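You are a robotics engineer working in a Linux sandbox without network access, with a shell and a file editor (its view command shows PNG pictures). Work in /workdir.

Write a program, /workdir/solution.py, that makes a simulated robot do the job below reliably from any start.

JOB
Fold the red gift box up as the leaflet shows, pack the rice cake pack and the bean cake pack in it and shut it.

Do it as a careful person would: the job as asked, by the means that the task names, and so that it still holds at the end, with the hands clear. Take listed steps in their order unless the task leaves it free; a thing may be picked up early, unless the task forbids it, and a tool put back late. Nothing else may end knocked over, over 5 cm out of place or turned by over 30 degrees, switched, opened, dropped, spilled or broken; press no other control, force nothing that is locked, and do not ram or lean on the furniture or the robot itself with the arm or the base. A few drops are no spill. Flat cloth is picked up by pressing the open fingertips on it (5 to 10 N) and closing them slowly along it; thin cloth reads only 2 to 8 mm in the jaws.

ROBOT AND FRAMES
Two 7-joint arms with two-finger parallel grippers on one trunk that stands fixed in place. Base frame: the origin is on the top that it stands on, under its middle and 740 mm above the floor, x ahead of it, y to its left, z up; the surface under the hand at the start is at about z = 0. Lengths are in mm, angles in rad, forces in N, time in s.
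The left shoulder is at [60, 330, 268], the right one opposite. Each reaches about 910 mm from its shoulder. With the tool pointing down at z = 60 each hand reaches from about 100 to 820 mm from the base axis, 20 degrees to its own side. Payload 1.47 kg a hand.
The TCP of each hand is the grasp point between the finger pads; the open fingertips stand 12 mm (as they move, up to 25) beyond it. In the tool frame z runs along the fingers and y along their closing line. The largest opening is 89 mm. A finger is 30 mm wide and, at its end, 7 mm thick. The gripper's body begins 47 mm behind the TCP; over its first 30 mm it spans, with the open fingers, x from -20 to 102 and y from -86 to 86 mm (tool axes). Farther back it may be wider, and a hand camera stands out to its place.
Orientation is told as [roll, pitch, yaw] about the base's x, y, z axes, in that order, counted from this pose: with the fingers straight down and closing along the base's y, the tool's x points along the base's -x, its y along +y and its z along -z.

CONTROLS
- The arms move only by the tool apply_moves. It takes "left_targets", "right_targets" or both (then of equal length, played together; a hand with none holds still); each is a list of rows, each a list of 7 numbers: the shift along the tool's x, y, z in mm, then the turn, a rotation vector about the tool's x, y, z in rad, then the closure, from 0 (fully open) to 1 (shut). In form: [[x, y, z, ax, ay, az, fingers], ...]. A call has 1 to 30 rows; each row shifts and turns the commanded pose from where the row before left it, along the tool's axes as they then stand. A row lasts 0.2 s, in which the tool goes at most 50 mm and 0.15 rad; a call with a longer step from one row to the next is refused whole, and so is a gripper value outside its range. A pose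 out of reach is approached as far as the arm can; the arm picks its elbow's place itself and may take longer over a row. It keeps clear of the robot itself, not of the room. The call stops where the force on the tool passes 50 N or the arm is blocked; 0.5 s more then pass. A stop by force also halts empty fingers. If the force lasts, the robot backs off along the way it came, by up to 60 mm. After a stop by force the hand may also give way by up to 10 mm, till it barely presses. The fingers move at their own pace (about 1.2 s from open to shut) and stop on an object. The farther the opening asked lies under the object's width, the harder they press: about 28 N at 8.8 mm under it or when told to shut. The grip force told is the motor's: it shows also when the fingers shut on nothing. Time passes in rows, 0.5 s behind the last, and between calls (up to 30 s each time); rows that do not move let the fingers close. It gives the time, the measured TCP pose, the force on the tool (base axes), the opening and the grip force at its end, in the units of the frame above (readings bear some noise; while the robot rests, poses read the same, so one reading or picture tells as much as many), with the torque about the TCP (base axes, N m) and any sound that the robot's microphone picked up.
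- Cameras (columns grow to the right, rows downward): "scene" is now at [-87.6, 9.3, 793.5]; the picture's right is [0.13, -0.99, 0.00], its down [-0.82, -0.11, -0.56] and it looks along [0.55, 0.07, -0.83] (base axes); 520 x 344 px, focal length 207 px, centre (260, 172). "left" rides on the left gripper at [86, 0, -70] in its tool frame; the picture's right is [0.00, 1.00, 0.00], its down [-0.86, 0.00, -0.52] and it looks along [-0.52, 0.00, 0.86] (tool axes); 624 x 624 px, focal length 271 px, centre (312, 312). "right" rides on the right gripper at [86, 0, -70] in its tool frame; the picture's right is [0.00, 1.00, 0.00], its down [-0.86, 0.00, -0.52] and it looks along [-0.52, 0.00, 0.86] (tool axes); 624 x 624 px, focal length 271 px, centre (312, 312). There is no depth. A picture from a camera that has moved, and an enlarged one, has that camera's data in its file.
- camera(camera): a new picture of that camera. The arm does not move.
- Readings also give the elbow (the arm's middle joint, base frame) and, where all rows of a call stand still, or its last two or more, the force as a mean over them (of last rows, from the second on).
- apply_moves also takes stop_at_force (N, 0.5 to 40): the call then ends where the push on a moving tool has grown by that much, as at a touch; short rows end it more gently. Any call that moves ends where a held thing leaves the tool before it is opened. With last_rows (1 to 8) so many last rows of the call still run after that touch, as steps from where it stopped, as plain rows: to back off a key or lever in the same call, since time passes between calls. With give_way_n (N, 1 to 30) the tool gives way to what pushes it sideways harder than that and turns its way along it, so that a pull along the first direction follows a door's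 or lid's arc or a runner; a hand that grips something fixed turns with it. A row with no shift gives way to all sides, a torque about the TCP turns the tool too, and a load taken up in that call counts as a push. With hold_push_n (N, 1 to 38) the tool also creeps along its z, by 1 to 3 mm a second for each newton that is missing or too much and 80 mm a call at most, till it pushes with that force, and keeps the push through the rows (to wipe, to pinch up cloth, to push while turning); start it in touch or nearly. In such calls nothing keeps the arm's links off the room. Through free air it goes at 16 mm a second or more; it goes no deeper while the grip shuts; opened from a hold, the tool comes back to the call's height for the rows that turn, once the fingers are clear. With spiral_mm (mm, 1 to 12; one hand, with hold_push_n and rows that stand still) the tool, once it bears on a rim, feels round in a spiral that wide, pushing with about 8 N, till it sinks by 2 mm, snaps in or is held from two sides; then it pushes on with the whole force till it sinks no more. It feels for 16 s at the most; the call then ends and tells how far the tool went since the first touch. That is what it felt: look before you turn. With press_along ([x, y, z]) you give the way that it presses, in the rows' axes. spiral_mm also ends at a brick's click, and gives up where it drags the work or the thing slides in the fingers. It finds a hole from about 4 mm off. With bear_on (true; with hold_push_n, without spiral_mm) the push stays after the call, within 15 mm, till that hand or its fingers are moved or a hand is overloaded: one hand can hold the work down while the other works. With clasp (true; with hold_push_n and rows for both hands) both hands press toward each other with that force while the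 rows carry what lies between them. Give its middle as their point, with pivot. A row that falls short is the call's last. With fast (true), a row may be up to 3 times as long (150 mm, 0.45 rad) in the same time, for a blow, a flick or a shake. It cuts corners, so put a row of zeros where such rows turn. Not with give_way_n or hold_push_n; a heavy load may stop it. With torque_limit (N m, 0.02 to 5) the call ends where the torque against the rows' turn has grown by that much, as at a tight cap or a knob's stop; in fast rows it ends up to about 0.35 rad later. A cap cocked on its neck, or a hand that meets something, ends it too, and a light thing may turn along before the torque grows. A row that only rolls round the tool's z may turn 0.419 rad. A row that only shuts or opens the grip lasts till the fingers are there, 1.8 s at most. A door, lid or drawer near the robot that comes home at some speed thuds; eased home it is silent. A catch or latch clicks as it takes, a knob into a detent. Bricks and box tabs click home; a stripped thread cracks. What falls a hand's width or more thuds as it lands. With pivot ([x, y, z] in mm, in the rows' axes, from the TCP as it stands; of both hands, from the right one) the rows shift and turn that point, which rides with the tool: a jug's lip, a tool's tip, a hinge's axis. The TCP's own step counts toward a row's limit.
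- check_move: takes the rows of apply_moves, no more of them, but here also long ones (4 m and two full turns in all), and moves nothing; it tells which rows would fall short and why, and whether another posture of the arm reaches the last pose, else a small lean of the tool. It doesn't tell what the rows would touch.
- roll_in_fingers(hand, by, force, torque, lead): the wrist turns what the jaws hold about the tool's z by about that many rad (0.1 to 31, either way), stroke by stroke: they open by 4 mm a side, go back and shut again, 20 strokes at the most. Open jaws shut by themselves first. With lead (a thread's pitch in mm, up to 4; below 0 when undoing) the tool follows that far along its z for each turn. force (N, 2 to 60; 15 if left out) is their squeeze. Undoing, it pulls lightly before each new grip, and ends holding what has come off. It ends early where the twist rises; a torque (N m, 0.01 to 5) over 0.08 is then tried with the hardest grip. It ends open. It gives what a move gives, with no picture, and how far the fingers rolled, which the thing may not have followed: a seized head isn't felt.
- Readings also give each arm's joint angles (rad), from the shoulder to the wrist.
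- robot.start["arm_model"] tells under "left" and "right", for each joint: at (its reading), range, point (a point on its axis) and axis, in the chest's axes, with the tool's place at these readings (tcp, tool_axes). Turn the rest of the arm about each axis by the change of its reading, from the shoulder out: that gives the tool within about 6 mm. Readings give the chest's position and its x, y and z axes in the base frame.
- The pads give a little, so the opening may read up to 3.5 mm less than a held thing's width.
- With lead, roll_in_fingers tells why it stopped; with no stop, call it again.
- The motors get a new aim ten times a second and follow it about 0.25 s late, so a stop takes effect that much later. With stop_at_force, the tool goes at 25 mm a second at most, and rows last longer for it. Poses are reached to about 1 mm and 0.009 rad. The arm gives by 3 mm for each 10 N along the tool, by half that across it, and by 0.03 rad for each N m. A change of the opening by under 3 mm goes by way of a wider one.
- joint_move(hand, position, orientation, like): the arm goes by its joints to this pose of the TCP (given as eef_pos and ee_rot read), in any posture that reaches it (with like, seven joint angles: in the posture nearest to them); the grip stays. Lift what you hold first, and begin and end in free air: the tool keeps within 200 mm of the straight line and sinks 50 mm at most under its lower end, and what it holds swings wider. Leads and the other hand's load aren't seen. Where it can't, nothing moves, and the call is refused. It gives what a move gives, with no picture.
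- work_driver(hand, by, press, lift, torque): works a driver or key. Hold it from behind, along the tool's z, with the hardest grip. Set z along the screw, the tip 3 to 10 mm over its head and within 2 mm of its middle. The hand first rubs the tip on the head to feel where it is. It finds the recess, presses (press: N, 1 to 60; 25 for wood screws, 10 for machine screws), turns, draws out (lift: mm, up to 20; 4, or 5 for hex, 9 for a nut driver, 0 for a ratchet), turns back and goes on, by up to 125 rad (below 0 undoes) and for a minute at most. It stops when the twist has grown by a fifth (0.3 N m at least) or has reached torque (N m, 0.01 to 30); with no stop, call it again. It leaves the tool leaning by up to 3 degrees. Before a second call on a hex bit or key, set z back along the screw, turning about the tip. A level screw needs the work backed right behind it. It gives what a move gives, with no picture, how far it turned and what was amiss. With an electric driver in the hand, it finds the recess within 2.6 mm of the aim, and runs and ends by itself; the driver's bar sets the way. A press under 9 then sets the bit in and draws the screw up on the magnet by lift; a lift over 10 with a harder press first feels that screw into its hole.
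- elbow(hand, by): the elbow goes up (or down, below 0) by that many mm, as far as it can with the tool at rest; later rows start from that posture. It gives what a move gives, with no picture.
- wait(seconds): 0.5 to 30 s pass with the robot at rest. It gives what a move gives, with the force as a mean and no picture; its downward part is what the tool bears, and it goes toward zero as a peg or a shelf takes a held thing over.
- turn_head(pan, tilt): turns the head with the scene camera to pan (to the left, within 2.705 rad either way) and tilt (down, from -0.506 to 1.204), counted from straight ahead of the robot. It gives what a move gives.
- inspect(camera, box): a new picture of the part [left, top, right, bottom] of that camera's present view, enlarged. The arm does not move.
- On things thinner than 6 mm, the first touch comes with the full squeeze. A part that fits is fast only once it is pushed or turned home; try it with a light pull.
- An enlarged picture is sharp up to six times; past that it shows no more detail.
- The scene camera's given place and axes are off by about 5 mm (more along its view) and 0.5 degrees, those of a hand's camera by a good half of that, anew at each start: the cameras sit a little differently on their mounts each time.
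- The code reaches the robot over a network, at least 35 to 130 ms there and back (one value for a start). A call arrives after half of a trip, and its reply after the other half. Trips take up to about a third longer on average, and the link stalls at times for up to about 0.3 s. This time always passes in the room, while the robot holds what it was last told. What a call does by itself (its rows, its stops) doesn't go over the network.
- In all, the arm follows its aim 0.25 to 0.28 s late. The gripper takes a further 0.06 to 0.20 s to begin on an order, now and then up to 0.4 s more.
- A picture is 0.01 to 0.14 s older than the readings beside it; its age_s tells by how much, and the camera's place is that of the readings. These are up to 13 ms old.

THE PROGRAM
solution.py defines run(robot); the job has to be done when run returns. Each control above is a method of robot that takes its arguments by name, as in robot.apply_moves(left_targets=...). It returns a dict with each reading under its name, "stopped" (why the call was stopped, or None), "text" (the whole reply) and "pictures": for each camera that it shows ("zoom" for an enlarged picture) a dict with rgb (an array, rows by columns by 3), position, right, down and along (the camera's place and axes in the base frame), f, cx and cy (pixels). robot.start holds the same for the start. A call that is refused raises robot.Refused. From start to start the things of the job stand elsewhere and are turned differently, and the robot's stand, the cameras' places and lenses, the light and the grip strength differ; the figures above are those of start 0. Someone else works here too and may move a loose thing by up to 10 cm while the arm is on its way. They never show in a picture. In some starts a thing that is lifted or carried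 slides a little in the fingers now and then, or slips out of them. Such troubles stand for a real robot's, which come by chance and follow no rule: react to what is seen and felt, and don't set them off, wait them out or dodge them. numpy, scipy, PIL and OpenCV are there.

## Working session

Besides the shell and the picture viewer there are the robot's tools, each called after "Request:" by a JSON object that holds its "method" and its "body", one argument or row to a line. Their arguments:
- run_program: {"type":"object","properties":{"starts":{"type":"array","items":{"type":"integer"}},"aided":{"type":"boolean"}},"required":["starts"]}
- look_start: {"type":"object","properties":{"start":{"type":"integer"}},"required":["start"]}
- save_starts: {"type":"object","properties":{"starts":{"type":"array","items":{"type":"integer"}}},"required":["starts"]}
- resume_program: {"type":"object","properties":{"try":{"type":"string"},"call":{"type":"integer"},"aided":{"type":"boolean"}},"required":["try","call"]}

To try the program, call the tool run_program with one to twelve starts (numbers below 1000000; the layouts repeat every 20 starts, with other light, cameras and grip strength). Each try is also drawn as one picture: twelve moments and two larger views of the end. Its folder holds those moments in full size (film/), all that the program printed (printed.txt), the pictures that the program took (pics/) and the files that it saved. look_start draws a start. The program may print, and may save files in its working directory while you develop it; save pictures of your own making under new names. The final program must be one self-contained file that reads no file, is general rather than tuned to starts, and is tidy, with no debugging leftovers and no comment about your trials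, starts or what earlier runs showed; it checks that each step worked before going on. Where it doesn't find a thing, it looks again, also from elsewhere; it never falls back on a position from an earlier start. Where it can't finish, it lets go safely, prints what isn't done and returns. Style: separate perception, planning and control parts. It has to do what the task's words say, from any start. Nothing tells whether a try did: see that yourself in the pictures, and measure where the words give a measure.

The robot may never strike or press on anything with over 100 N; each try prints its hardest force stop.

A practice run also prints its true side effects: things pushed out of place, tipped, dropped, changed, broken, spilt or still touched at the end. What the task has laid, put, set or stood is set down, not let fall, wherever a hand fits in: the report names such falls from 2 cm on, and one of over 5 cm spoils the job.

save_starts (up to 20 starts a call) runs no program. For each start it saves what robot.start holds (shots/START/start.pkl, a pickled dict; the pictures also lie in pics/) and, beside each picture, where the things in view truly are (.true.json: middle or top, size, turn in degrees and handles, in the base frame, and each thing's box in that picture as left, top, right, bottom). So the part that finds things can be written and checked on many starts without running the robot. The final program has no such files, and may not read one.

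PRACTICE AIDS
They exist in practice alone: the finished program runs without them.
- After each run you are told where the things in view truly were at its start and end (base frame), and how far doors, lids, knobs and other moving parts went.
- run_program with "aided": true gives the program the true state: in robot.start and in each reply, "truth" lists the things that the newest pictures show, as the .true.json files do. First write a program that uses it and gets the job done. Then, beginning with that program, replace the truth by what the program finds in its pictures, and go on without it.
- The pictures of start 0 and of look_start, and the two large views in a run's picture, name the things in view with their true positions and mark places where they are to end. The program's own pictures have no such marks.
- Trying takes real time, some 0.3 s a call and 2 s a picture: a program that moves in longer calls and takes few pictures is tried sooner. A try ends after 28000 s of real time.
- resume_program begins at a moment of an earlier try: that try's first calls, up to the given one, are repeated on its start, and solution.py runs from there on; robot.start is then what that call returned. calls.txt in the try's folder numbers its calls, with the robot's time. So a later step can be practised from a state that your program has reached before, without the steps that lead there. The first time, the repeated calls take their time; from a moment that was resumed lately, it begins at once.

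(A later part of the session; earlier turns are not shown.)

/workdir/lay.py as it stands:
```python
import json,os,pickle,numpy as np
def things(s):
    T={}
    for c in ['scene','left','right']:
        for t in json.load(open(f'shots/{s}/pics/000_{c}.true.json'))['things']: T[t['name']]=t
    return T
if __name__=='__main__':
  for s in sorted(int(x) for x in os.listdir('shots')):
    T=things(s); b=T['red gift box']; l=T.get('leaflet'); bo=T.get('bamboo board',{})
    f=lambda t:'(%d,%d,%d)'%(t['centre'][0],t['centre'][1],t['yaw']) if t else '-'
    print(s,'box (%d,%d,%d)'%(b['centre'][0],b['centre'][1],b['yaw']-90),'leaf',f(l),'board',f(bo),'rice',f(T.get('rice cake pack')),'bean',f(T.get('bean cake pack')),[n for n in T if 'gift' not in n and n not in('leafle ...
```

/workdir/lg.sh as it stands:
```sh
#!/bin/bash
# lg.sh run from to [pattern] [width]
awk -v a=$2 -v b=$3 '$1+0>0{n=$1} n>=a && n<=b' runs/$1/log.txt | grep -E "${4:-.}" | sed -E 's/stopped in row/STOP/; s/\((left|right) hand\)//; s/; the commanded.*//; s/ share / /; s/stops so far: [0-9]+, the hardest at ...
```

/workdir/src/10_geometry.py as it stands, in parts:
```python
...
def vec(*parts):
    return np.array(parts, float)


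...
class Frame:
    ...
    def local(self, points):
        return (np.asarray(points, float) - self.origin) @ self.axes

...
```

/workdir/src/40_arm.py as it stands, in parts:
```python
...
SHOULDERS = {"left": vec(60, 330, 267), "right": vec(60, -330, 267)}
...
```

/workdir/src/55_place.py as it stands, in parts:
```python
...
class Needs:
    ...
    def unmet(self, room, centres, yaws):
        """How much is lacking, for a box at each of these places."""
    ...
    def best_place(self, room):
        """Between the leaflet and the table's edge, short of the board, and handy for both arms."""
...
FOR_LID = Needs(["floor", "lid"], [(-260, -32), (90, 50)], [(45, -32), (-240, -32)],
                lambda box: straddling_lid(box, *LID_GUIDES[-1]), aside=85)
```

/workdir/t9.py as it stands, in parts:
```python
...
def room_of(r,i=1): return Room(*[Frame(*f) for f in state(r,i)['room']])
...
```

```bash
cd /workdir && cp -r src old/src_062 && K=1 ./lg.sh 062_start62 445 545 . 200 | head -120; cat runs/062_start62/printed.txt | tail -5
```

```text
449 541 joint_move L 531,254,221 w0 F0,-1,0 o0 e0 
450 543 joint_move L 731,86,108 w0 F-1,0,1 o0 e0 
451 545 hover L 732,86,108 w72 F0,1,0 o0 e0 
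452 546 close_in L 732,84,82 w72 F0,0,0 o0 e0 rice=749,113,17,y-32,t0
PACK rice left err -1,2,0 sure 0.90
TROUBLE the rice cake pack has left its place
454 550 rise L 734,84,218 w72 F0,-1,0 o0 e1 
LOOK err 0.8,-1.1,0.4  0.64 
458 552 joint_move L 582,132,186 w72 F0,-1,-1 o0 e-8 
459 554 joint_move L 507,156,168 w72 F0,-1,0 o0 e-4 
460 556 joint_move L 431,179,151 w72 F0,-1,0 o0 e31 
461 557 hover L 431,180,152 w58 F0,0,0 o0 e31 
PACK rice left NOT SEEN sure 0.00
463 558 rise L 432,179,223 w58 F0,0,-1 o0 e35 
464 560 joint_move L 330,420,335 w58 F0,1,-1 o0 e41 
465 562 hover L 330,420,334 w0 F0,0,0 o0 e41 
PACK rice None err -1,-2,0 sure 1.00
468 565 joint_move L 537,266,221 w0 F0,0,1 o0 e0 
469 567 joint_move L 745,114,107 w0 F0,0,0 o-1 e0 
470 569 hover L 745,114,107 w72 F0,-1,0 o1 e0 
471 570 close_in L 745,114,84 w72 F0,0,0 o0 e0 
PACK rice left err -2,2,0 sure 0.94
473 573 carry_in L 744,117,37 w72 F0,0,1 o0 e0 
474 575 carry_in L 746,117,41 w48 F0,1,4 o1 e0 rice=751,114,17,y-32,t0 bean=784,161,17,y-31,t0
475 578 rise L 745,117,114 w48 F0,0,0 o0 e0 rice=751,114,90,y-32,t0
476 580 joint_move L 588,151,111 w48 F0,1,-2 o0 e-8 rice=591,146,87,y-60,t2
477 581 joint_move L 509,168,110 w48 F0,0,-1 o0 e-6 rice=511,162,86,y-73,t1
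478 582 joint_move L 470,176,109 w48 F0,0,-1 o0 e-3 rice=471,170,85,y-81,t1
479 583 joint_move L 431,184,108 w48 F0,0,0 o0 e31 rice=431,179,79,y-89,t3
LOOK err 0.2,-0.6,0.4  0.74 
PACK rice left err 4,-3,-2 sure 0.75
484 585 carry_in L 430,189,100 w48 F0,0,-1 o0 e31 rice=430,183,70,y-89,t3
485 589 lower L 430,189,44 w48 F0,-1,-1 o0 e28 rice=430,183,14,y-89,t2 STOP 16 : the force on the tool changed by as much as was asked
486 590 carry_in L 430,189,44 w58 F-1,0,1 o0 e28 rice=430,184,12,y-89,t0
487 591 rise L 432,189,152 w58 F0,0,-1 o0 e34 
LOOK err 0.1,-0.6,0.4  0.75 
491 593 joint_move L 430,180,152 w58 F0,-1,0 o0 e31 
PACK rice left err 2,2,-1 sure 1.00
493 594 rise L 430,180,220 w58 F1,0,0 o0 e34 
494 596 joint_move L 329,420,334 w58 F0,0,0 o0 e41 
495 598 hover L 330,420,334 w0 F1,0,0 o0 e41 
PACK bean None err -3,-2,-1 sure 0.88
498 600 joint_move L 554,291,221 w0 F0,0,1 o0 e0 
499 602 joint_move L 776,161,108 w0 F0,0,-1 o0 e0 
500 604 hover L 776,162,108 w73 F0,0,0 o0 e1 
501 606 close_in L 777,162,83 w73 F1,-1,0 o0 e1 
PACK bean left err 1,0,0 sure 0.76
503 608 carry_in L 780,164,37 w73 F-1,-1,0 o0 e1 
504 610 carry_in L 780,164,37 w48 F1,0,1 o0 e1 bean=785,161,17,y-31,t0
505 612 rise L 779,165,109 w40 F0,0,0 o0 e1 bean=784,162,17,y-23,t0 STOP 7 : the held thing left the tool
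TROUBLE a move was cut short: STOP 7 : the held thing left the tool
506 615 rise L 779,166,221 w40 F0,0,0 o0 e1 
LOOK err -0.2,-1.2,0.4  0.67 
510 618 joint_move L 604,173,187 w40 F0,0,1 o0 e-8 
511 619 joint_move L 516,176,169 w40 F0,0,0 o0 e-3 
512 620 joint_move L 430,180,151 w40 F0,0,-1 o0 e31 
513 622 hover L 430,180,151 w58 F-1,-1,1 o0 e31 
PACK bean left NOT SEEN sure 0.00
515 623 rise L 431,180,220 w58 F0,0,-1 o0 e35 
516 626 joint_move L 329,420,334 w58 F0,1,0 o0 e41 
517 627 hover L 330,420,334 w0 F0,0,0 o0 e41 
PACK bean None err -3,-2,-1 sure 0.84
520 630 joint_move L 553,291,220 w0 F0,0,0 o0 e0 
521 631 joint_move L 776,162,108 w0 F0,1,0 o0 e0 
522 633 hover L 776,162,107 w72 F0,0,0 o0 e0 
523 634 close_in L 775,163,81 w72 F0,0,-1 o0 e0 
PACK bean left err 1,1,-0 sure 0.75
525 636 carry_in L 780,166,37 w72 F0,0,0 o0 e0 
526 637 carry_in L 780,166,36 w48 F0,0,0 o0 e0 bean=785,163,17,y-23,t0
527 639 rise L 781,166,107 w48 F-1,0,-2 o0 e0 bean=786,163,88,y-23,t0
528 641 joint_move L 604,175,109 w48 F0,-1,-2 o0 e-7 bean=607,171,90,y-58,t3
529 642 joint_move L 517,181,109 w48 F0,0,-1 o0 e-6 bean=519,176,90,y-73,t2
530 644 joint_move L 473,184,108 w48 F1,0,-1 o-1 e-2 bean=474,178,90,y-81,t1
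531 645 joint_move L 429,186,108 w48 F1,0,0 o0 e31 bean=429,180,89,y-89,t0
LOOK err 0.2,-0.9,0.4  0.70 
535 camera left bean=430,180,90,y-89,t0
PACK bean left err 1,1,-0 sure 0.90
536 647 carry_in L 430,186,101 w48 F0,0,-1 o0 e31 bean=430,180,82,y-89,t0
537 650 lower L 430,186,48 w48 F1,0,0 o0 e28 rice=430,183,12,y-89,t0 bean=430,180,30,y-89,t0 STOP 15 : the force on the tool changed by as much as was asked
538 651 carry_in L 430,186,48 w58 F-1,0,-1 o0 e28 
539 653 rise L 432,184,151 w58 F-1,0,-1 o0 e33 
LOOK err 0.3,-0.9,0.4  0.77 
543 654 joint_move L 430,180,151 w58 F0,-1,0 o0 e31 
PACK bean left err 2,4,-1 sure 1.00
STEP 7 544 shutting the lid
545 656 joint_move R 360,-47,334 w0 F-1,0,-1 o0 e0 c131w 
DONE 588 453:the rice cake pack has left its place 505:ng left the tool; the commanded pose is now the measured one
```

```bash
cd /workdir && ./lg.sh 062_start54 560 690 . 170 | head -150
```

```text
560 673 joint_move L 374,104,196 w0 F-1,0,1 o0 e-10 
561 674 joint_move L 382,52,174 w0 F0,-1,0 o0 e-6 
562 675 joint_move L 390,0,151 w0 F1,0,0 o0 e30 
563 677 hover L 389,0,151 w58 F0,0,0 o0 e30 
PACK bean left err 3,4,0 sure 1.00
STEP 7 564 shutting the lid
565 679 joint_move R 343,-151,224 w0 F0,0,0 o0 e0 c133u 
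566 680 rise L 388,0,220 w58 F0,0,0 o0 e30 
567 682 joint_move L 439,-4,219 w58 F0,0,1 o0 e42 
568 683 joint_move L 491,-9,218 w58 F0,0,1 o0 e46 
569 685 hover L 491,-8,218 w0 F0,0,1 o0 e46 
LOOK err -0.6,-0.2,0.2  0.68 
573 687 hold L 493,-10,92 w0 F0,-1,0 o0 e46 
574 688 hold L 492,-11,82 w0 F0,0,6 o0 e45 
575 689 press L 493,-11,81 w0 F0,0,9 o0 e45 
576 690 press L 493,-11,81 w0 F0,0,12 o0 e45 
577 691 press L 493,-11,81 w0 F2,-1,16 o0 e45 
578 692 press L 493,-11,81 w0 F1,-1,18 o0 e45 
579 692 press L 493,-11,81 w0 F2,-1,18 o0 e45 
580 693 press L 493,-11,80 w0 F1,0,21 o0 e45 
581 694 bear L 493,-11,80 w0 F1,0,19 o0 e45 
LOOK err -0.6,-0.2,0.3  0.66 
585 698 joint_move R 343,-151,225 w0 F0,1,0 o20 e-1 c133u 
REFUSED joint_move it found no way there; nothing moved [165.1903939592887, 114.74426379824297, 221.27115802598817]
586 711 hover R 174,104,221 w0 F0,0,0 o20 e0 c132u  right hand out of reach, approached as far as the arm can: row 10 (row 10: the arm would meet the other arm; short by 
TROUBLE a pose is out of reach
587 715 rise L 487,-8,207 w0 F0,0,0 o0 e63 wt=87 box=394,-6,2,y-35,t0  
LOOK err -0.8,0.5,0.5 back wall 38/37 lid -2/-0 flap 50/50 0.51 
591 719 rise R 174,103,223 w0 F0,0,1 o1 e0 c132u 
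592 722 joint_move R 342,-152,224 w0 F0,0,0 o1 e0 c133u 
593 724 joint_move L 492,-9,217 w0 F0,-1,-1 o0 e46 
LOOK err -0.5,0.6,0.5  0.68 
597 726 hold L 492,-10,90 w0 F0,0,1 o0 e44 
598 727 hold L 493,-10,81 w0 F0,2,7 o0 e46 
599 728 press L 493,-10,81 w0 F2,0,9 o0 e46 
600 728 press L 493,-10,80 w0 F0,1,13 o0 e46 
601 729 press L 493,-10,80 w0 F1,1,16 o0 e46 
602 730 press L 492,-9,80 w0 F2,-1,18 o0 e46 
603 731 press L 492,-9,80 w0 F1,0,18 o0 e46 
604 732 press L 493,-10,80 w0 F1,-1,22 o0 e46 
605 733 bear L 493,-10,80 w0 F1,-1,21 o0 e46 
LOOK err -0.5,0.5,0.6  0.66 
609 737 joint_move R 341,-152,225 w0 F0,0,0 o20 e0 c133u 
REFUSED joint_move it found no way there; nothing moved [163.86037025535322, 113.64041522862456, 219.8284086834537]
610 750 hover R 168,104,222 w0 F0,0,0 o20 e0 c132u  right hand out of reach, approached as far as the arm can: row 8 (row 8: the arm would meet the other arm; short by 9.
TROUBLE a pose is out of reach
611 754 rise L 490,-8,206 w0 F0,0,0 o0 e63 box=393,-5,2,y-34,t0  
LOOK err -1.2,0.2,0.1 back wall 38/37 lid -2/-0 flap 50/50 0.54 
615 758 rise R 168,104,223 w0 F1,0,0 o0 e0 c132u 
616 762 joint_move R 341,-151,224 w0 F0,0,0 o0 e1 c133u bw=36
617 763 joint_move L 490,-7,216 w0 F-1,0,0 o0 e46 
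LOOK err -1.1,-0.0,0.1  0.68 
621 764 hold L 491,-5,92 w0 F0,0,0 o0 e45 
622 766 hold L 491,-8,81 w0 F0,1,5 o0 e45 
623 767 press L 492,-8,80 w0 F-1,0,10 o0 e45 
624 768 press L 492,-8,80 w0 F1,0,12 o0 e45 
625 768 press L 492,-8,80 w0 F2,-1,17 o0 e45 
626 769 press L 491,-7,80 w0 F3,2,18 o0 e45 
627 770 press L 491,-7,80 w0 F2,0,19 o0 e45 
628 771 bear L 491,-7,80 w0 F2,1,20 o0 e45 box=392,-5,2,y-34,t0
LOOK err -0.1,0.5,0.1  0.67 
632 775 joint_move R 341,-151,224 w0 F0,0,-1 o21 e0 c133u  
REFUSED joint_move it found no way there; nothing moved [160.79639976299046, 112.2569398015369, 219.2565420428022]
633 788 hover R 165,107,219 w0 F0,0,0 o20 e0 c132u  right hand out of reach, approached as far as the arm can: row 8 (row 8: the arm would meet the other arm; short by 9.
TROUBLE a pose is out of reach
634 792 rise L 488,-6,205 w0 F-1,0,0 o0 e61 iw=93 box=391,-4,2,y-33,t0  
LOOK err -0.9,0.3,-0.3 back wall 38/36 lid -2/-0 flap 50/50 0.52 
638 796 rise R 166,106,225 w0 F-1,-1,1 o0 e0 c132u 
639 800 joint_move R 341,-151,224 w0 F-1,0,-1 o0 e0 c133u 
640 801 joint_move L 488,-5,216 w0 F0,1,0 o0 e46 
LOOK err -0.6,0.1,-0.3  0.67 
644 803 hold L 490,-8,94 w0 F1,0,1 o0 e44 
645 804 hold L 489,-7,81 w0 F1,0,3 o0 e43 
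646 805 press L 489,-7,81 w0 F0,-1,6 o0 e43 
647 806 press L 489,-7,80 w0 F-1,0,10 o0 e43 
648 806 press L 489,-7,80 w0 F0,1,14 o0 e43 
649 807 press L 489,-6,80 w0 F2,0,16 o0 e45 
650 808 press L 488,-6,80 w0 F2,-1,18 o0 e45 wt=86
651 809 press L 489,-6,80 w0 F1,0,23 o0 e45 
652 810 bear L 488,-6,80 w0 F1,0,20 o0 e45 
LOOK err -0.5,0.2,-0.3  0.66 
656 814 joint_move R 341,-151,225 w0 F0,0,0 o20 e-1 c133u 
REFUSED joint_move it found no way there; nothing moved [158.2566197926037, 110.78404923620818, 218.80859501976926]
657 828 hover R 158,109,220 w0 F0,0,1 o21 e-1 c132u 
658 829 stroke R 157,109,78 w0 F0,0,0 o21 e-6 c124u 
659 831 stroke R 191,89,118 w0 F0,1,0 o20 e-3 c129u bw=40
660 832 stroke R 242,55,166 w0 F0,0,-1 o20 e0 c132u bw=64 lid=3
661 834 stroke R 293,23,186 w0 F1,0,-1 o20 e1 c133u lid=5 beR=89
662 835 stroke R 334,-6,180 w0 F-1,0,0 o19 e1 c133u beL=90 lid=22 beR=90  
663 837 stroke R 365,-26,155 w0 F-1,1,1 o21 e0 c131u lid=44  
664 838 stroke R 370,-29,149 w0 F0,0,1 o21 e-1 c131u lid=49
665 840 stroke R 370,-29,148 w78 F0,0,1 o20 e-1 c131u lid=41 fl=49
666 844 stroke R 388,-40,122 w50 F0,-2,1 o20 e0 c130u lid=63 beR=89 fl=104 STOP 16 : the held thing left the tool
667 845 stroke R 389,-41,118 w50 F2,-3,3 o19 e0 c129u wL=94 lid=65 fl=107 wR=92
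668 848 stroke R 400,-46,96 w59 F-1,-2,4 o20 e-2 c125u lid=76 fl=97 box=390,-4,2,y-33,t0  
669 850 stroke R 405,-49,104 w85 F-1,0,1 o19 e0 c129u lid=79
670 851 stroke R 405,-50,98 w84 F1,1,2 o19 e0 c129u lid=84 fl=94
671 852 stroke R 407,-51,89 w84 F1,-1,2 o20 e0 c128u lid=89 fl=91
672 853 stroke R 408,-53,81 w84 F-1,0,2 o20 e-1 c128u lid=92 beR=90 fl=88
673 857 shut R 409,-53,81 w84 F0,-1,1 o19 e-1 c128u lid=93 fl=87
674 858 rise R 407,-52,214 w84 F-1,0,0 o20 e0 c133u bw=88
675 861 joint_move R 342,-152,224 w84 F0,0,-1 o19 e0 c133u 
676 862 hover R 342,-150,224 w0 F0,0,0 o19 e0 c133u 
677 864 rise L 487,-5,212 w0 F-1,0,-1 o0 e43 box=386,-1,2,y-32,t0  
678 866 joint_move L 506,100,224 w0 F0,0,0 o0 e28 
LOOK err -0.8,-0.4,0.3 back wall 89/88 lid 91/93 flap 88/87 0.85 
```

```bash
cd /workdir && cat src/55_place.py src/45_reach.py src/22_things.py src/40_arm.py; cat wp.py t9.py; grep "^7 " runs/062_start54/states.txt | cut -c1-600
```

```text
# ======================================================================================
# Planning: a place to work
# ======================================================================================

NEAREST, FARTHEST = 220.0, {"left": 590.0, "right": 650.0, "floor": 475.0}
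MAST = vec(0, 0)
POSTS, POST_RADIUS = [MAST, SHOULDERS["left"][:2], SHOULDERS["right"][:2]], 62.0


class Needs:
    """The room that a step needs.

    panels: those that lie on the table. left, right: where each hand goes down.
    outermost: gives the right hand's pose in which its arm comes lowest over the leaflet.
    aside: how far the left shoulder must lie to the left of the box, so that the arms do not cross.
    """

    def __init__(self, panels, left, right, outermost, aside=-np.inf):
        corners = np.float32(np.concatenate([PANELS[name].outline for name in panels]))
        self.card = cv2.approxPolyDP(cv2.convexHull(corners), 2, True)[:, 0]
        self.hands, self.outermost, self.aside = {"left": left, "right": right}, outermost(Frame(0, 0, 0)), aside

    def unmet(self, room, centres, yaws):
        """How much is lacking, for a box at each of these places."""
        def placed(points):
            (u, v), c, s = np.asarray(points, float).T, cos(yaws)[:, None], sin(yaws)[:, None]
            return centres[:, None] + np.stack([c * u - s * v, s * u + c * v], axis=-1)

        def lack(distances, wanted):
            return np.maximum(wanted - distances.min(axis=1), 0) ** 2

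        def from_edge(points):
            return (room.edge.origin[:2] - points) @ room.edge.axes[:2, 1]

        rim, outward = (placed(part[:, :2]) for part in border(self.card, 30))
        card = np.concatenate([placed(self.card), rim], axis=1)
        cost = lack(from_edge(card), -10) + 10 * lack(room.from_board(card), 20) + 10 * lack(room.from_leaflet(card), 15)
        for post in POSTS:
            from_post = np.sum((post - rim) * (outward - centres[:, None]), axis=-1).max(axis=1, keepdims=True)
            cost += 5 * lack(from_post, POST_RADIUS + 3)
        for hand, points in self.hands.items():
            fingers = placed(points)
            reach = np.linalg.norm(fingers - SHOULDERS[hand][:2], axis=-1)
            cost += 10 * lack(room.from_board(fingers), 25) + 5 * lack(from_edge(fingers), 20)
            cost += lack(room.from_leaflet(fingers), 50) + 0.3 * lack(np.linalg.norm(fingers - MAST, axis=-1), 210)
            cost += 0.3 * lack(reach, NEAREST) + lack(-reach, -FARTHEST[hand])
        leftward = placed([(0, 1)]) - centres[:, None]
        cost += lack(np.sum((SHOULDERS["left"][:2] - centres[:, None]) * leftward, axis=-1), self.aside)
        ends = self.outermost.place, self.outermost.tip()
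        place, tip = (np.c_[placed([end[:2]])[:, 0], np.full(len(yaws), end[2])] for end in ends)
        return cost + 3 * lack(over_ridge("right", place, unit(tip - place), room)[:, None], WELL_OVER_RIDGE)

    def are_met(self, room, box, slack):
        return self.unmet(room, box.origin[None, :2], vec(box.yaw))[0] < slack

    def best_place(self, room):
        """Between the leaflet and the table's edge, short of the board, and handy for both arms."""
        leaflet = room.leaflet
        along, across, yaw = (grid.ravel() for grid in np.meshgrid(
            np.arange(130, 600, 6.0), np.arange(205, 336, 6.0), np.arange(-24, 25, 3.0)))
        centres = leaflet.world(np.c_[leaflet.local(np.zeros(3))[0] + along, across, 0 * along])[:, :2]
        awkward = 0.03 * (across - 290) ** 2 + 0.5 * yaw ** 2 + 0.002 * (along - 420) ** 2
        awkward += np.maximum(np.linalg.norm(centres - SHOULDERS["left"][:2], axis=1) - FARTHEST["floor"], 0) ** 2
        best = np.argmin(awkward + self.unmet(room, centres, leaflet.yaw + yaw))
        return Frame(*centres[best], leaflet.yaw + yaw[best])


LID_PART = ["floor", "lid", "flap", "left wing", "right wing"]
FOR_LEFT_SIDE = Needs(["floor"], [(0, 147)], [(0, -50)], lambda box: ON_FLOOR.pose(box, "right"))
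FOR_RIGHT_SIDE = Needs([name for name in PANELS if "left" not in name] + ["left wing"], [(0, 130)],
                       [(0, -147), (115, -130), (-115, -130)], lambda box: ear_ways(box, "right", 1, 19)[0][3])
FOR_LEFT_EARS = Needs(LID_PART + ["inner wall"], [(115, 130), (-75, 110)], [(0, -50)],
                      lambda box: ON_FLOOR.pose(box, "right"))
FOR_FRONT_WALL = Needs(LID_PART + ["inner wall"], [(200, -30), (200, 10), (0, 110)], [(-30, -120), (56, -68)],
                       lambda box: on_wall_top(box, 64))
FOR_WINGS = Needs(LID_PART, [(-203, 134), (-203, 60)], [(-203, -134), (-296, -20), (-203, -40)],
                  lambda box: ON_LID.pose(box, "right"))
FOR_LID = Needs(["floor", "lid"], [(-260, -32), (90, 50)], [(45, -32), (-240, -32)],
                lambda box: straddling_lid(box, *LID_GUIDES[-1]), aside=85)

# ======================================================================================
# Planning: reach
# ======================================================================================

LONGEST, UPPER_ARM, FOREARM = 636.0, 297.7, 351.2
OVER_RIDGE, WELL_OVER_RIDGE = 75.0, 94.0


def to_wrist(hand, place, fingers):
    """The line from the shoulder to the wrist, for one or many places of the TCP and directions of the fingers."""
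    back = SHOULDERS[hand] - place + 247 * fingers
    return 76 * unit(back - np.sum(back * fingers, axis=-1, keepdims=True) * fingers) - back


def stretch(hand, pose):
    return np.linalg.norm(to_wrist(hand, pose.place, pose.axes[:, 2]))


def within_reach(hand, pose):
    """A pose in free air, drawn level towards the shoulder if it is too far away."""
    arm = to_wrist(hand, pose.place, pose.axes[:, 2])
    return pose.moved(-max(0.0, np.hypot(*arm[:2]) - np.sqrt(LONGEST ** 2 - arm[2] ** 2)) * heading(bearing(arm)))


def over_ridge(hand, place, fingers, room):
    """How far the middle line of the arm, with its elbow up, stays from the leaflet's top edge."""
    arm = to_wrist(hand, place, fingers)
    length, line = np.linalg.norm(arm, axis=-1, keepdims=True), unit(arm)
    along = np.minimum((UPPER_ARM ** 2 + length ** 2 - FOREARM ** 2) / (2 * length), UPPER_ARM)
    elbow = along * line + np.sqrt(UPPER_ARM ** 2 - along ** 2) * unit(UP - line[..., 2:] * line)
    points = SHOULDERS[hand] + np.array(between([0 * arm, elbow, arm], 12))
    return np.hypot(room.from_ridge(points), points[..., 2] - LEAFLET_TOP[2]).min(axis=0)


def can_reach(hand, pose, room, spare=0.0):
    return (stretch(hand, pose) < LONGEST - spare
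            and over_ridge(hand, pose.place, pose.axes[:, 2], room) > OVER_RIDGE + spare / 3)


def leaflet_gate(room, first, last, height):
    """The pose that takes a hand over the leaflet between these two, or None if they are on one side of it."""
    behind, before = sorted((room.ridge.local(pose.place) for pose in (first, last)), key=lambda place: place[1])
    if behind[1] < 80 < before[1]:
        return hand_pose(room.ridge, ((2 * behind[0] + before[0]) / 3, 110, height), 0)
    return None


# ======================================================================================
# The other things
# ======================================================================================

CAKES, PACK = ("rice", "bean"), vec(100, 48, 18)
BOARD_HALF, BOARD_TOP = vec(85, 110), 8.0
LEAFLET_HALF, LEAFLET_TOP = vec(210, 96.5), vec(0, -52, 265)


class Room:
    """The packs' board, the table's left edge, and the leaflet, which stands right of the box and leans away."""

    def __init__(self, leaflet, board, edge):
        self.leaflet, self.board, self.edge = leaflet, board, edge
        self.ridge = leaflet.shifted(*LEAFLET_TOP[:2])

    def from_board(self, points):
        return self.board.distance(BOARD_HALF, points)

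    def from_leaflet(self, points):
        return self.leaflet.distance(LEAFLET_HALF, points)

    def from_ridge(self, points):
        return self.ridge.distance(LEAFLET_HALF * (1, 0), points)



# ======================================================================================
# Planning: the arms
# ======================================================================================

WIDE = 89.0
SHOULDERS = {"left": vec(60, 330, 267), "right": vec(60, -330, 267)}


def finger_reach(opening):
    """How far the fingertips stand beyond the TCP; they swing on links."""
    return np.sqrt(55.0 ** 2 - (opening / 2 - 9) ** 2) - 29.9


class Pose:
    """The TCP's place, the tool's axes and the opening of one hand."""

    def __init__(self, place, axes, opening):
        self.place, self.axes, self.opening = np.asarray(place, float), axes, float(opening)

    def moved(self, shift):
        return Pose(self.place + shift, self.axes, self.opening)

    def opened(self, opening):
        return Pose(self.place, self.axes, opening)

    def tip(self, towards=None):
        """The middle between the fingertips, or the pad's edge on the side `towards`."""
        side = 0 if towards is None else np.sign(self.axes[:, 1] @ towards)
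        return self.place + self.axes @ vec(0, side * self.opening / 2, finger_reach(self.opening))


def hand_pose(frame, tip, camera, opening=0.0, lean=(0, 0), pad=None):
    """The pose that has the fingertips at `tip`, all given in `frame`.

    camera: the bearing of the hand's camera from the fingers. lean: how far the hand leans
    towards u and v. pad: the side of the finger whose pad's edge is meant, if not the middle.
    """
    axes = turn(UP, camera) @ np.diag([1.0, -1.0, -1.0])
    amount = np.hypot(lean[0], lean[1])
    if amount > 0:
        axes = turn(vec(-lean[1], lean[0], 0), amount) @ axes
    pose = Pose(np.zeros(3), frame.axes @ axes, opening)
    return pose.moved(frame.world(tip) - pose.tip(None if pad is None else frame.axes @ pad))


def touch_pose(frame, point, normal, camera, lean=(0, 0)):
    """The pose in which the shut fingers just touch a face at `point`."""
    pose, normal = hand_pose(frame, point, camera, 0, lean), frame.axes @ normal
    return pose.moved(np.abs(normal @ pose.axes[:, :2]) @ (13.5, 5.5) * normal)


class ArmModel:
    """Forward and inverse kinematics of one arm."""

    def __init__(self, model, chest):
        self.rest = np.array(model["at"])
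        # Clear of the joints' ends, and with the wrist not flipped over.
        self.low = np.maximum(np.array(model["range"])[:, 0] + 0.05, (-9, -9, -9, -9, -2, 0.05, -9))
        self.high = np.minimum(np.array(model["range"])[:, 1] - 0.05, (9, 9, 9, 9, 2, 9, 9))
        self.points = np.array(model["point"] + [model["tcp"]]) + chest
        self.joint_axes = unit(np.array(model["axis"]))
        self.tool_axes = np.array(model["tool_axes"]).T

    def forward(self, angles):
        """The places of the seven joints and the TCP, and the tool's axes."""
        rotation, places = np.eye(3), [self.points[0]]
        for i, change in enumerate(angles - self.rest):
            rotation = rotation @ cv2.Rodrigues(self.joint_axes[i] * change)[0]
            places.append(places[-1] + rotation @ (self.points[i + 1] - self.points[i]))
        return np.array(places), rotation @ self.tool_axes

    def solve(self, pose, seed, wishes):
        """Joint angles for `pose` that keep `wishes(angles, places)` small, and how badly they miss."""
        def misses(angles):
            places, axes = self.forward(angles)
            return np.concatenate([places[7] - pose.place, 200 * (axes - pose.axes).ravel(), wishes(angles, places)])
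        fit = least_squares(misses, np.clip(seed, self.low + 0.01, self.high - 0.01), bounds=(self.low, self.high), max_nfev=60, ftol=1e-4)
        return fit.x, fit.cost

    def posture(self, pose, swing):
        """Joint angles for `pose` with the elbow swung about `swing` to the left, and little twist in the arm."""
        line = unit(pose.place - 247 * pose.axes[:, 2] - self.points[0])
        left = unit(np.cross(UP, line))
        wanted = cos(swing) * np.cross(line, left) + sin(swing) * left

        def wishes(angles, places):
            elbow = places[3] - places[0]
            return np.append(30 * (unit(elbow - (elbow @ line) * line) - wanted), (8 * angles[2], 2 * angles[4]))
        upright = vec(0, 0, 0, 2.2, 0, 1.0, 0)
        upright[0] = np.radians(wrap(bearing(line) - bearing(self.forward(upright)[0][5] - self.points[0])))
        seeds = [upright + (swing / 50, -abs(swing) / 80, -swing / 50, 0, 0, 0, roll) for roll in (-1.5, 1.5)]
        return min((self.solve(pose, seed, wishes) for seed in seeds), key=lambda fit: fit[1])[0]

    def swing(self, angles):
        """How far the elbow is swung to the left of upright."""
        places = self.forward(angles)[0] - self.points[0]
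        left = unit(np.cross(UP, places[5]))
        return np.degrees(np.arctan2(places[3] @ left, places[3] @ np.cross(unit(places[5]), left)))

    def legs(self, first, last, splits=3):
        """Postures up to `last` such that the tool neither sinks nor strays between them."""
        middle = (first + last) / 2
        (a, a_axes), (b, b_axes), (m, m_axes) = (self.forward(angles) for angles in (first, last, middle))
        place, down = (a[7] + b[7]) / 2, unit(a_axes[:, 2] + b_axes[:, 2])
        if not splits or (place[2] - m[7, 2] < 10 and np.linalg.norm(place - m[7]) < 45):
            return [last]
        axes = Rotation.from_rotvec(np.cross(m_axes[:, 2], down)).as_matrix() @ m_axes
        between, _ = self.solve(Pose(place, axes, 0), middle, lambda angles, _: 3 * (angles - middle))
        return self.legs(first, between, splits - 1) + self.legs(between, last, splits - 1)


from off import *
from lay import things
import time
def room(s):
    T=things(s); l=T.get('leaflet') or {4:dict(centre=[275,-100],yaw=180),12:dict(centre=[300,-105],yaw=180)}[s]; r,g=T['rice cake pack'],T['bean cake pack']; c=(np.array(r['centre'])+g['centre'])/2
    return Room(Frame(*l['centre'][:2],wrap(l['yaw']+180)),Frame(*c[:2],r['yaw']),Frame(0,0,-45).shifted(0,485) if s==14 else Frame(0,392,0))
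if __name__=='__main__':
  for s in [x for x in range(20) if x!=13]:
    R=room(s); out=[]; T=things(s); b=true_box(T)[0]; un=lambda N,b:N.unmet(R,b.origin[None,:2],vec(b.yaw))[0]
    out.append('%d'%un(FOR_LEFT_SIDE,b)); t=time.time()
    NS=FOR_RIGHT_SIDE,FOR_LEFT_EARS,FOR_FRONT_WALL,FOR_WINGS,FOR_LID
    P=[N.best_place(R) for N in NS]; t=time.time()-t
    out+=['%d,%d,%d:%d'%(*p.origin[:2],p.yaw,un(N,p)) for p,N in zip(P,NS)]
    q=straddling_lid(P[4],73,110); out.append('ear %d c%d'%(np.linalg.norm((P[1].world((-60,110,0))-SHOULDERS['left'])[:2]),over_ridge('right',q.place,q.axes[:,2],R)))
    K=[Frame(*T[n+' cake pack']['centre'][:2],T[n+' cake pack']['yaw']) for n in CAKES]; g=[plan_grasp(k,8,R) for k in K]
    print(s,*out,*['%s%d,%d,%d'%(x.hand[0],x.offset,x.lean,x.roll) if x else 'tow' if plan_tow(k,8,R,[]) else None for x,k in zip(g,K)],sep='|')
  print(t)
  q=straddling_lid(Frame(408,207,13),73,110); print(over_ridge('right',q.place,q.axes[:,2],room(5)))
  print(len(Arms.way(type('a',(),{'aim':{'right':lid_strokes(P[4],40,0)[-6][0][0]}}),'right',lid_strokes(P[4],40,0)[-5][0])))
from off import *
import glob
def state(r,i): return eval([l.split(' ',2)[2] for l in open(f'runs/{r}/states.txt') if l.startswith(f'{i} ')][0])
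def room_of(r,i=1): return Room(*[Frame(*f) for f in state(r,i)['room']])
if __name__=='__main__':
    print(np.round(state('055_start33',1)['room']),np.round(state('055_start33',1)['place']))
    print(np.round(state('055_start34',1)['room']),[np.round(state('055_start34',i)['box']) for i in range(1,8)])
7 564 {'box': [396.06502842644403, -5.6133475525379986, -34.82791275235263], 'place': [394.3956296073296, -5.950214911353697, -34.86463461760079], 'room': [[226.13431634642757, -257.82500653931254, -46.86463461760079], [763.5916523623989, -302.4583812495234, -140.86463461760079], [597.8230202638217, 85.12204092494441, -45.61463461760079]], 'folds': {'floor': 0.0, 'front wall': 91.35538897454275, 'wall top': 87.0, 'inner wall': 93.0, 'back wall': 37.29997517607175, 'lid': 0.0, 'flap': 50.68893194690481, 'left side': 89.0, 'left front ear': 89.6399640839684, 'left back ear': 90.0888365988986, 'l
```

View /workdir/runs/062_start54/film.png

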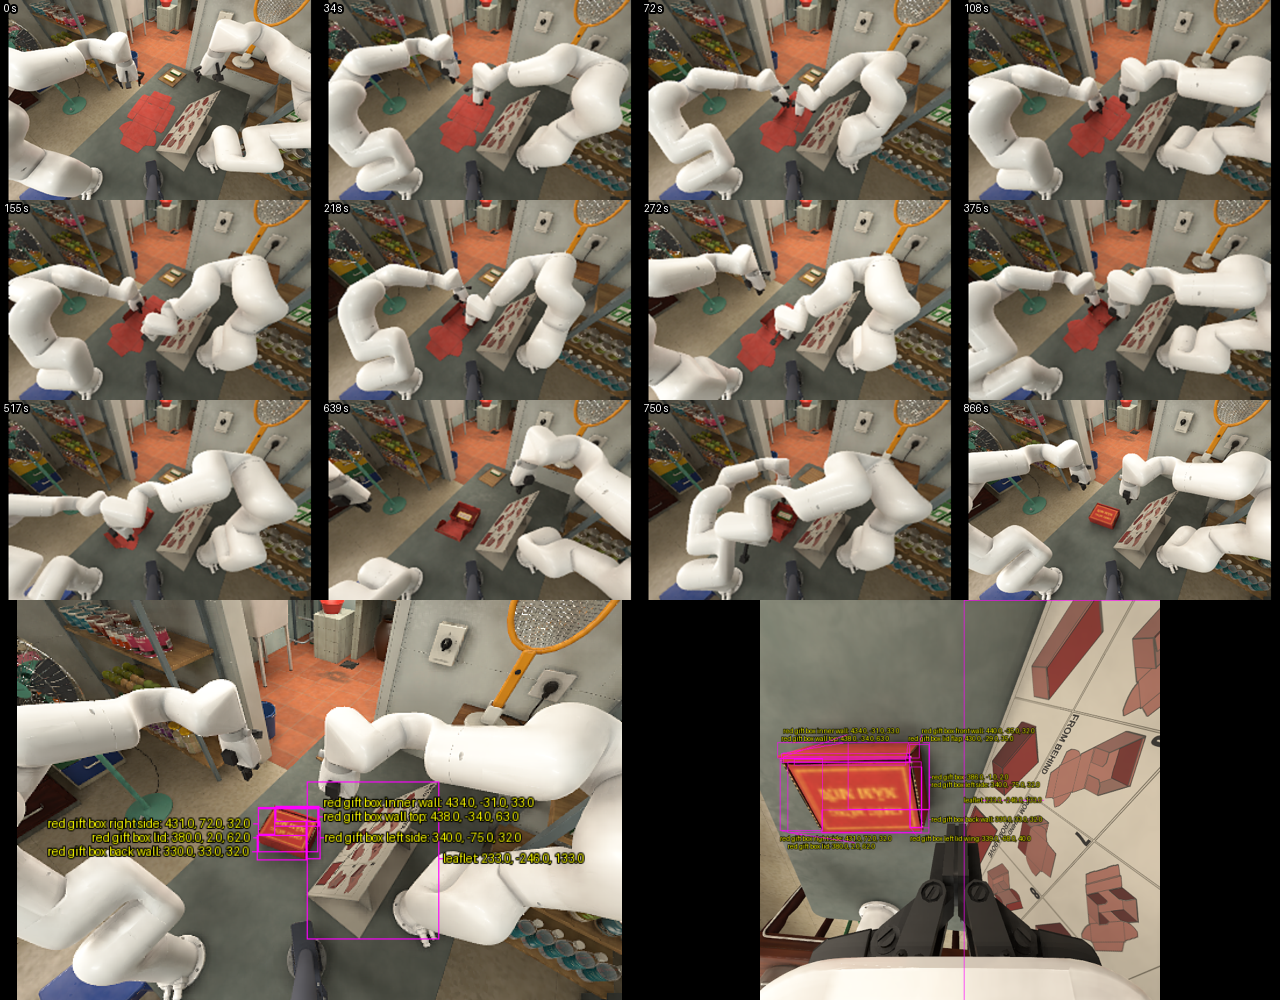

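```bash
cd /workdir && export OMP_NUM_THREADS=1 OPENBLAS_NUM_THREADS=1 && cat off.py ed.py && python3 wp.py | cut -c1-170 > /tmp/a.txt; sed -i 's/aside=85/aside=130/' src/55_place.py && python3 wp.py | cut -c1-170 > /tmp/b.txt; cat /tmp/b.txt; diff /tmp/a.txt /tmp/b.txt; python3 - <<'E'
from t9 import *
for r in ['062_start54','061_start54','055_start34']:
    R=room_of(r); p=FOR_LID.best_place(R); print(p.origin,p.yaw,FOR_LID.unmet(R,p.origin[None,:2],vec(p.yaw)), p.local(SHOULDERS['left']))
E
```

```text
import glob,pickle,numpy as np
exec(''.join(open(f).read() for f in sorted(glob.glob('/workdir/src/[0-8]*.py'))))
np.set_printoptions(suppress=True,linewidth=200,precision=2)
def start(s): return pickle.load(open(f'/workdir/shots/{s}/start.pkl','rb'))
D=start(0); M={h:ArmModel(D['arm_model'][h],np.array(D['chest position'])) for h in HANDS}
def pics(run):
    out=[]
    with open(glob.glob(f'/workdir/runs/{run}')[0]+'/pics.pkl','rb') as f:
        while True:
            try: d=pickle.load(f)
            except EOFError: return out
            d['pic']['rgb']=cv2.imdecode(d['pic']['rgb'],1); out.append(d)
def mont(ims,cols,w,out='v/m.png'):
    ims=[cv2.resize(i,None,fx=w/i.shape[1],fy=w/i.shape[1],interpolation=cv2.INTER_AREA if w<i.shape[1] else cv2.INTER_CUBIC) for i in ims]
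    rows=[ims[i:i+cols] for i in range(0,len(ims),cols)]
    rows=[np.hstack([np.pad(i,((0,max(j.shape[0] for j in r)-i.shape[0]),(0,0),(0,0))) for i in r]) for r in rows]
    cv2.imwrite(out,np.vstack([np.pad(r,((0,0),(0,cols*w-r.shape[1]),(0,0))) for r in rows])[:,:,::-1])
TN={n:'red gift box '+(n.replace('left','#').replace('right','left').replace('#','right').replace('wing','lid wing').replace('flap','lid flap')) for n in PANELS if n!='floor'}
def true_box(T):
    b=T['red gift box']; f={n:T[t]['now'] if t in T else 0. for n,t in TN.items()}; f['floor']=float(b['tilt']); f['back wall']-=b['tilt']
    yaw=wrap(b['yaw']-90); c=np.array(b['centre'])+(64-64*cos(b['tilt']))*heading(yaw)
    return Frame(c[0],c[1],yaw),f
RUNS=['041_start0','041_start9','047_start1','047_start2','047_start4','047_start16','047_start6','047_start14']
def draw(p,box,folds,z=2,crop=True):
    e=Edges(p,Shape(box,folds)); im=cv2.resize(np.uint8(p.rgb),None,fx=z,fy=z,interpolation=cv2.INTER_CUBIC)
    if not len(e.points): return im
    sh,cl=e.match(3); px=(p.pixels(e.points+e.offset[:,None]*e.across)+.5)*z-.5
    for q,s,c,w in zip(px,sh,cl,e.within): cv2.circle(im,tuple(np.int32(np.round(q))),1,((0,255,255) if w else (0,255,0)) if c>.5 and abs(s)<1.5 else (0,0,255),-1)
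    if crop:
        a=np.maximum(px.min(0)-20,0).astype(int); b=(px.max(0)+20).astype(int); im=im[a[1]:b[1],a[0]:b[0]]
    return im
def sub(f,a,b,n=1):
    import glob
    f=glob.glob('/workdir/src/'+f+'*')[0]; s=open(f).read()
    assert s.count(a)>=1,('missing',f,a); assert n!=1 or s.count(a)==1,('many',f,a)
    open(f,'w').write(s.replace(a,b))
def cut(f,a,b,new):
    import glob
    f=glob.glob('/workdir/src/'+f+'*')[0]; s=open(f).read(); i=s.index(a); j=s.index(b,i+1) if b else len(s)
    open(f,'w').write(s[:i]+new+s[j:])
0|72|324,187,13:14|337,146,-2:0|331,158,4:8|468,196,-5:0|432,177,1:0|ear 232 c100|l0,0,0|l0,0,0
1|0|319,216,21:17|337,152,0:21|315,191,15:9|452,206,-3:167|411,196,6:6|ear 228 c94|l0,0,0|l0,0,0
2|0|414,189,1:0|414,183,1:0|414,183,1:0|486,184,1:0|432,177,1:0|ear 295 c100|l0,10,0|l0,15,0
3|0|370,179,-2:0|370,179,-2:0|352,167,-2:0|478,169,-2:0|442,170,-2:0|ear 257 c105|l0,15,0|l0,0,0
4|0|370,195,3:0|370,189,0:0|364,183,0:0|484,189,0:0|442,183,0:3|ear 251 c97|l0,0,0|l0,0,0
5|119|316,201,18:4|376,211,15:1|376,211,15:0|502,251,12:5|410,152,-3:65|ear 231 c90|l0,0,0|l0,0,0
6|26|444,159,-8:0|443,153,-8:0|408,158,-8:0|461,151,-8:0|443,153,-5:0|ear 344 c124|l0,35,0|l0,20,0
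7|0|380,228,8:0|398,217,5:0|398,217,5:0|471,207,-4:1|423,194,5:0|ear 269 c94|l0,0,0|l0,10,0
8|0|399,174,7:0|400,168,7:0|400,168,7:0|495,180,7:0|419,158,-2:1|ear 274 c95|tow|tow
9|0|401,204,5:0|402,198,5:0|390,197,5:0|491,206,5:1|415,187,5:1|ear 274 c94|l0,0,0|l0,0,0
10|0|418,212,0:0|418,206,0:0|418,206,0:0|484,206,0:0|436,188,3:0|ear 298 c98|l0,15,0|l0,10,0
11|23|342,175,3:7|325,128,-9:0|342,175,3:7|454,157,-9:5|448,152,-6:0|ear 238 c118|l0,0,0|l0,0,0
12|0|418,190,0:0|418,184,0:0|418,184,0:0|484,184,0:0|442,178,0:0|ear 300 c99|l0,10,0|l0,10,0
14|0|393,-7,-47:0|377,1,-47:0|331,49,-47:0|415,12,-53:0|415,12,-26:77|ear 413 c103|r0,25,0|r0,35,0
15|0|433,204,-4:0|432,198,-4:0|420,199,-4:0|474,195,-4:0|449,179,-1:0|ear 321 c110|l0,35,0|l0,15,0
16|0|334,181,7:220|333,151,-2:15|327,157,1:97|466,176,-5:11|442,183,1:0|ear 227 c95|l0,0,0|l0,0,0
17|0|352,180,2:0|343,157,-4:0|343,157,-4:0|465,160,-7:0|451,150,-7:0|ear 238 c129|l0,0,0|l0,0,0
18|0|381,200,2:0|381,200,2:0|381,200,2:0|489,198,2:0|435,184,2:0|ear 258 c95|l0,0,0|l0,0,0
19|3057|393,227,7:0|393,221,7:0|393,221,7:0|495,233,7:1|408,199,7:10|ear 261 c94|l0,20,0|l0,20,0
3.0422492027282715
46.260068635922046
26
7c7
< 6|26|444,159,-8:0|443,153,-8:0|408,158,-8:0|461,151,-8:0|455,151,-8:0|ear 344 c123|l0,35,0|l0,20,0
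---
> 6|26|444,159,-8:0|443,153,-8:0|408,158,-8:0|461,151,-8:0|443,153,-5:0|ear 344 c124|l0,35,0|l0,20,0
14,15c14,15
< 14|0|393,-7,-47:0|377,1,-47:0|331,49,-47:0|415,12,-53:0|393,-7,-35:38|ear 413 c109|r0,25,0|r0,35,0
< 15|0|433,204,-4:0|432,198,-4:0|420,199,-4:0|474,195,-4:0|461,178,-4:3|ear 321 c107|l0,35,0|l0,15,0
---
> 14|0|393,-7,-47:0|377,1,-47:0|331,49,-47:0|415,12,-53:0|415,12,-26:77|ear 413 c103|r0,25,0|r0,35,0
> 15|0|433,204,-4:0|432,198,-4:0|420,199,-4:0|474,195,-4:0|449,179,-1:0|ear 321 c110|l0,35,0|l0,15,0
17c17
< 17|0|352,180,2:0|343,157,-4:0|343,157,-4:0|465,160,-7:0|452,155,-7:1|ear 238 c125|l0,0,0|l0,0,0
---
> 17|0|352,180,2:0|343,157,-4:0|343,157,-4:0|465,160,-7:0|451,150,-7:0|ear 238 c129|l0,0,0|l0,0,0
20c20
< 2.9187684059143066
---
> 3.0422492027282715
[416.29  14.56   0.  ] -25.864634617600792 [68.72] [-458.21  128.41  267.  ]
[416.32  14.56   0.  ] -25.869077138273788 [68.46] [-458.25  128.37  267.  ]
[423.07  15.9    0.  ] -25.44435039948557 [32.5] [-462.8   127.65  267.  ]
```

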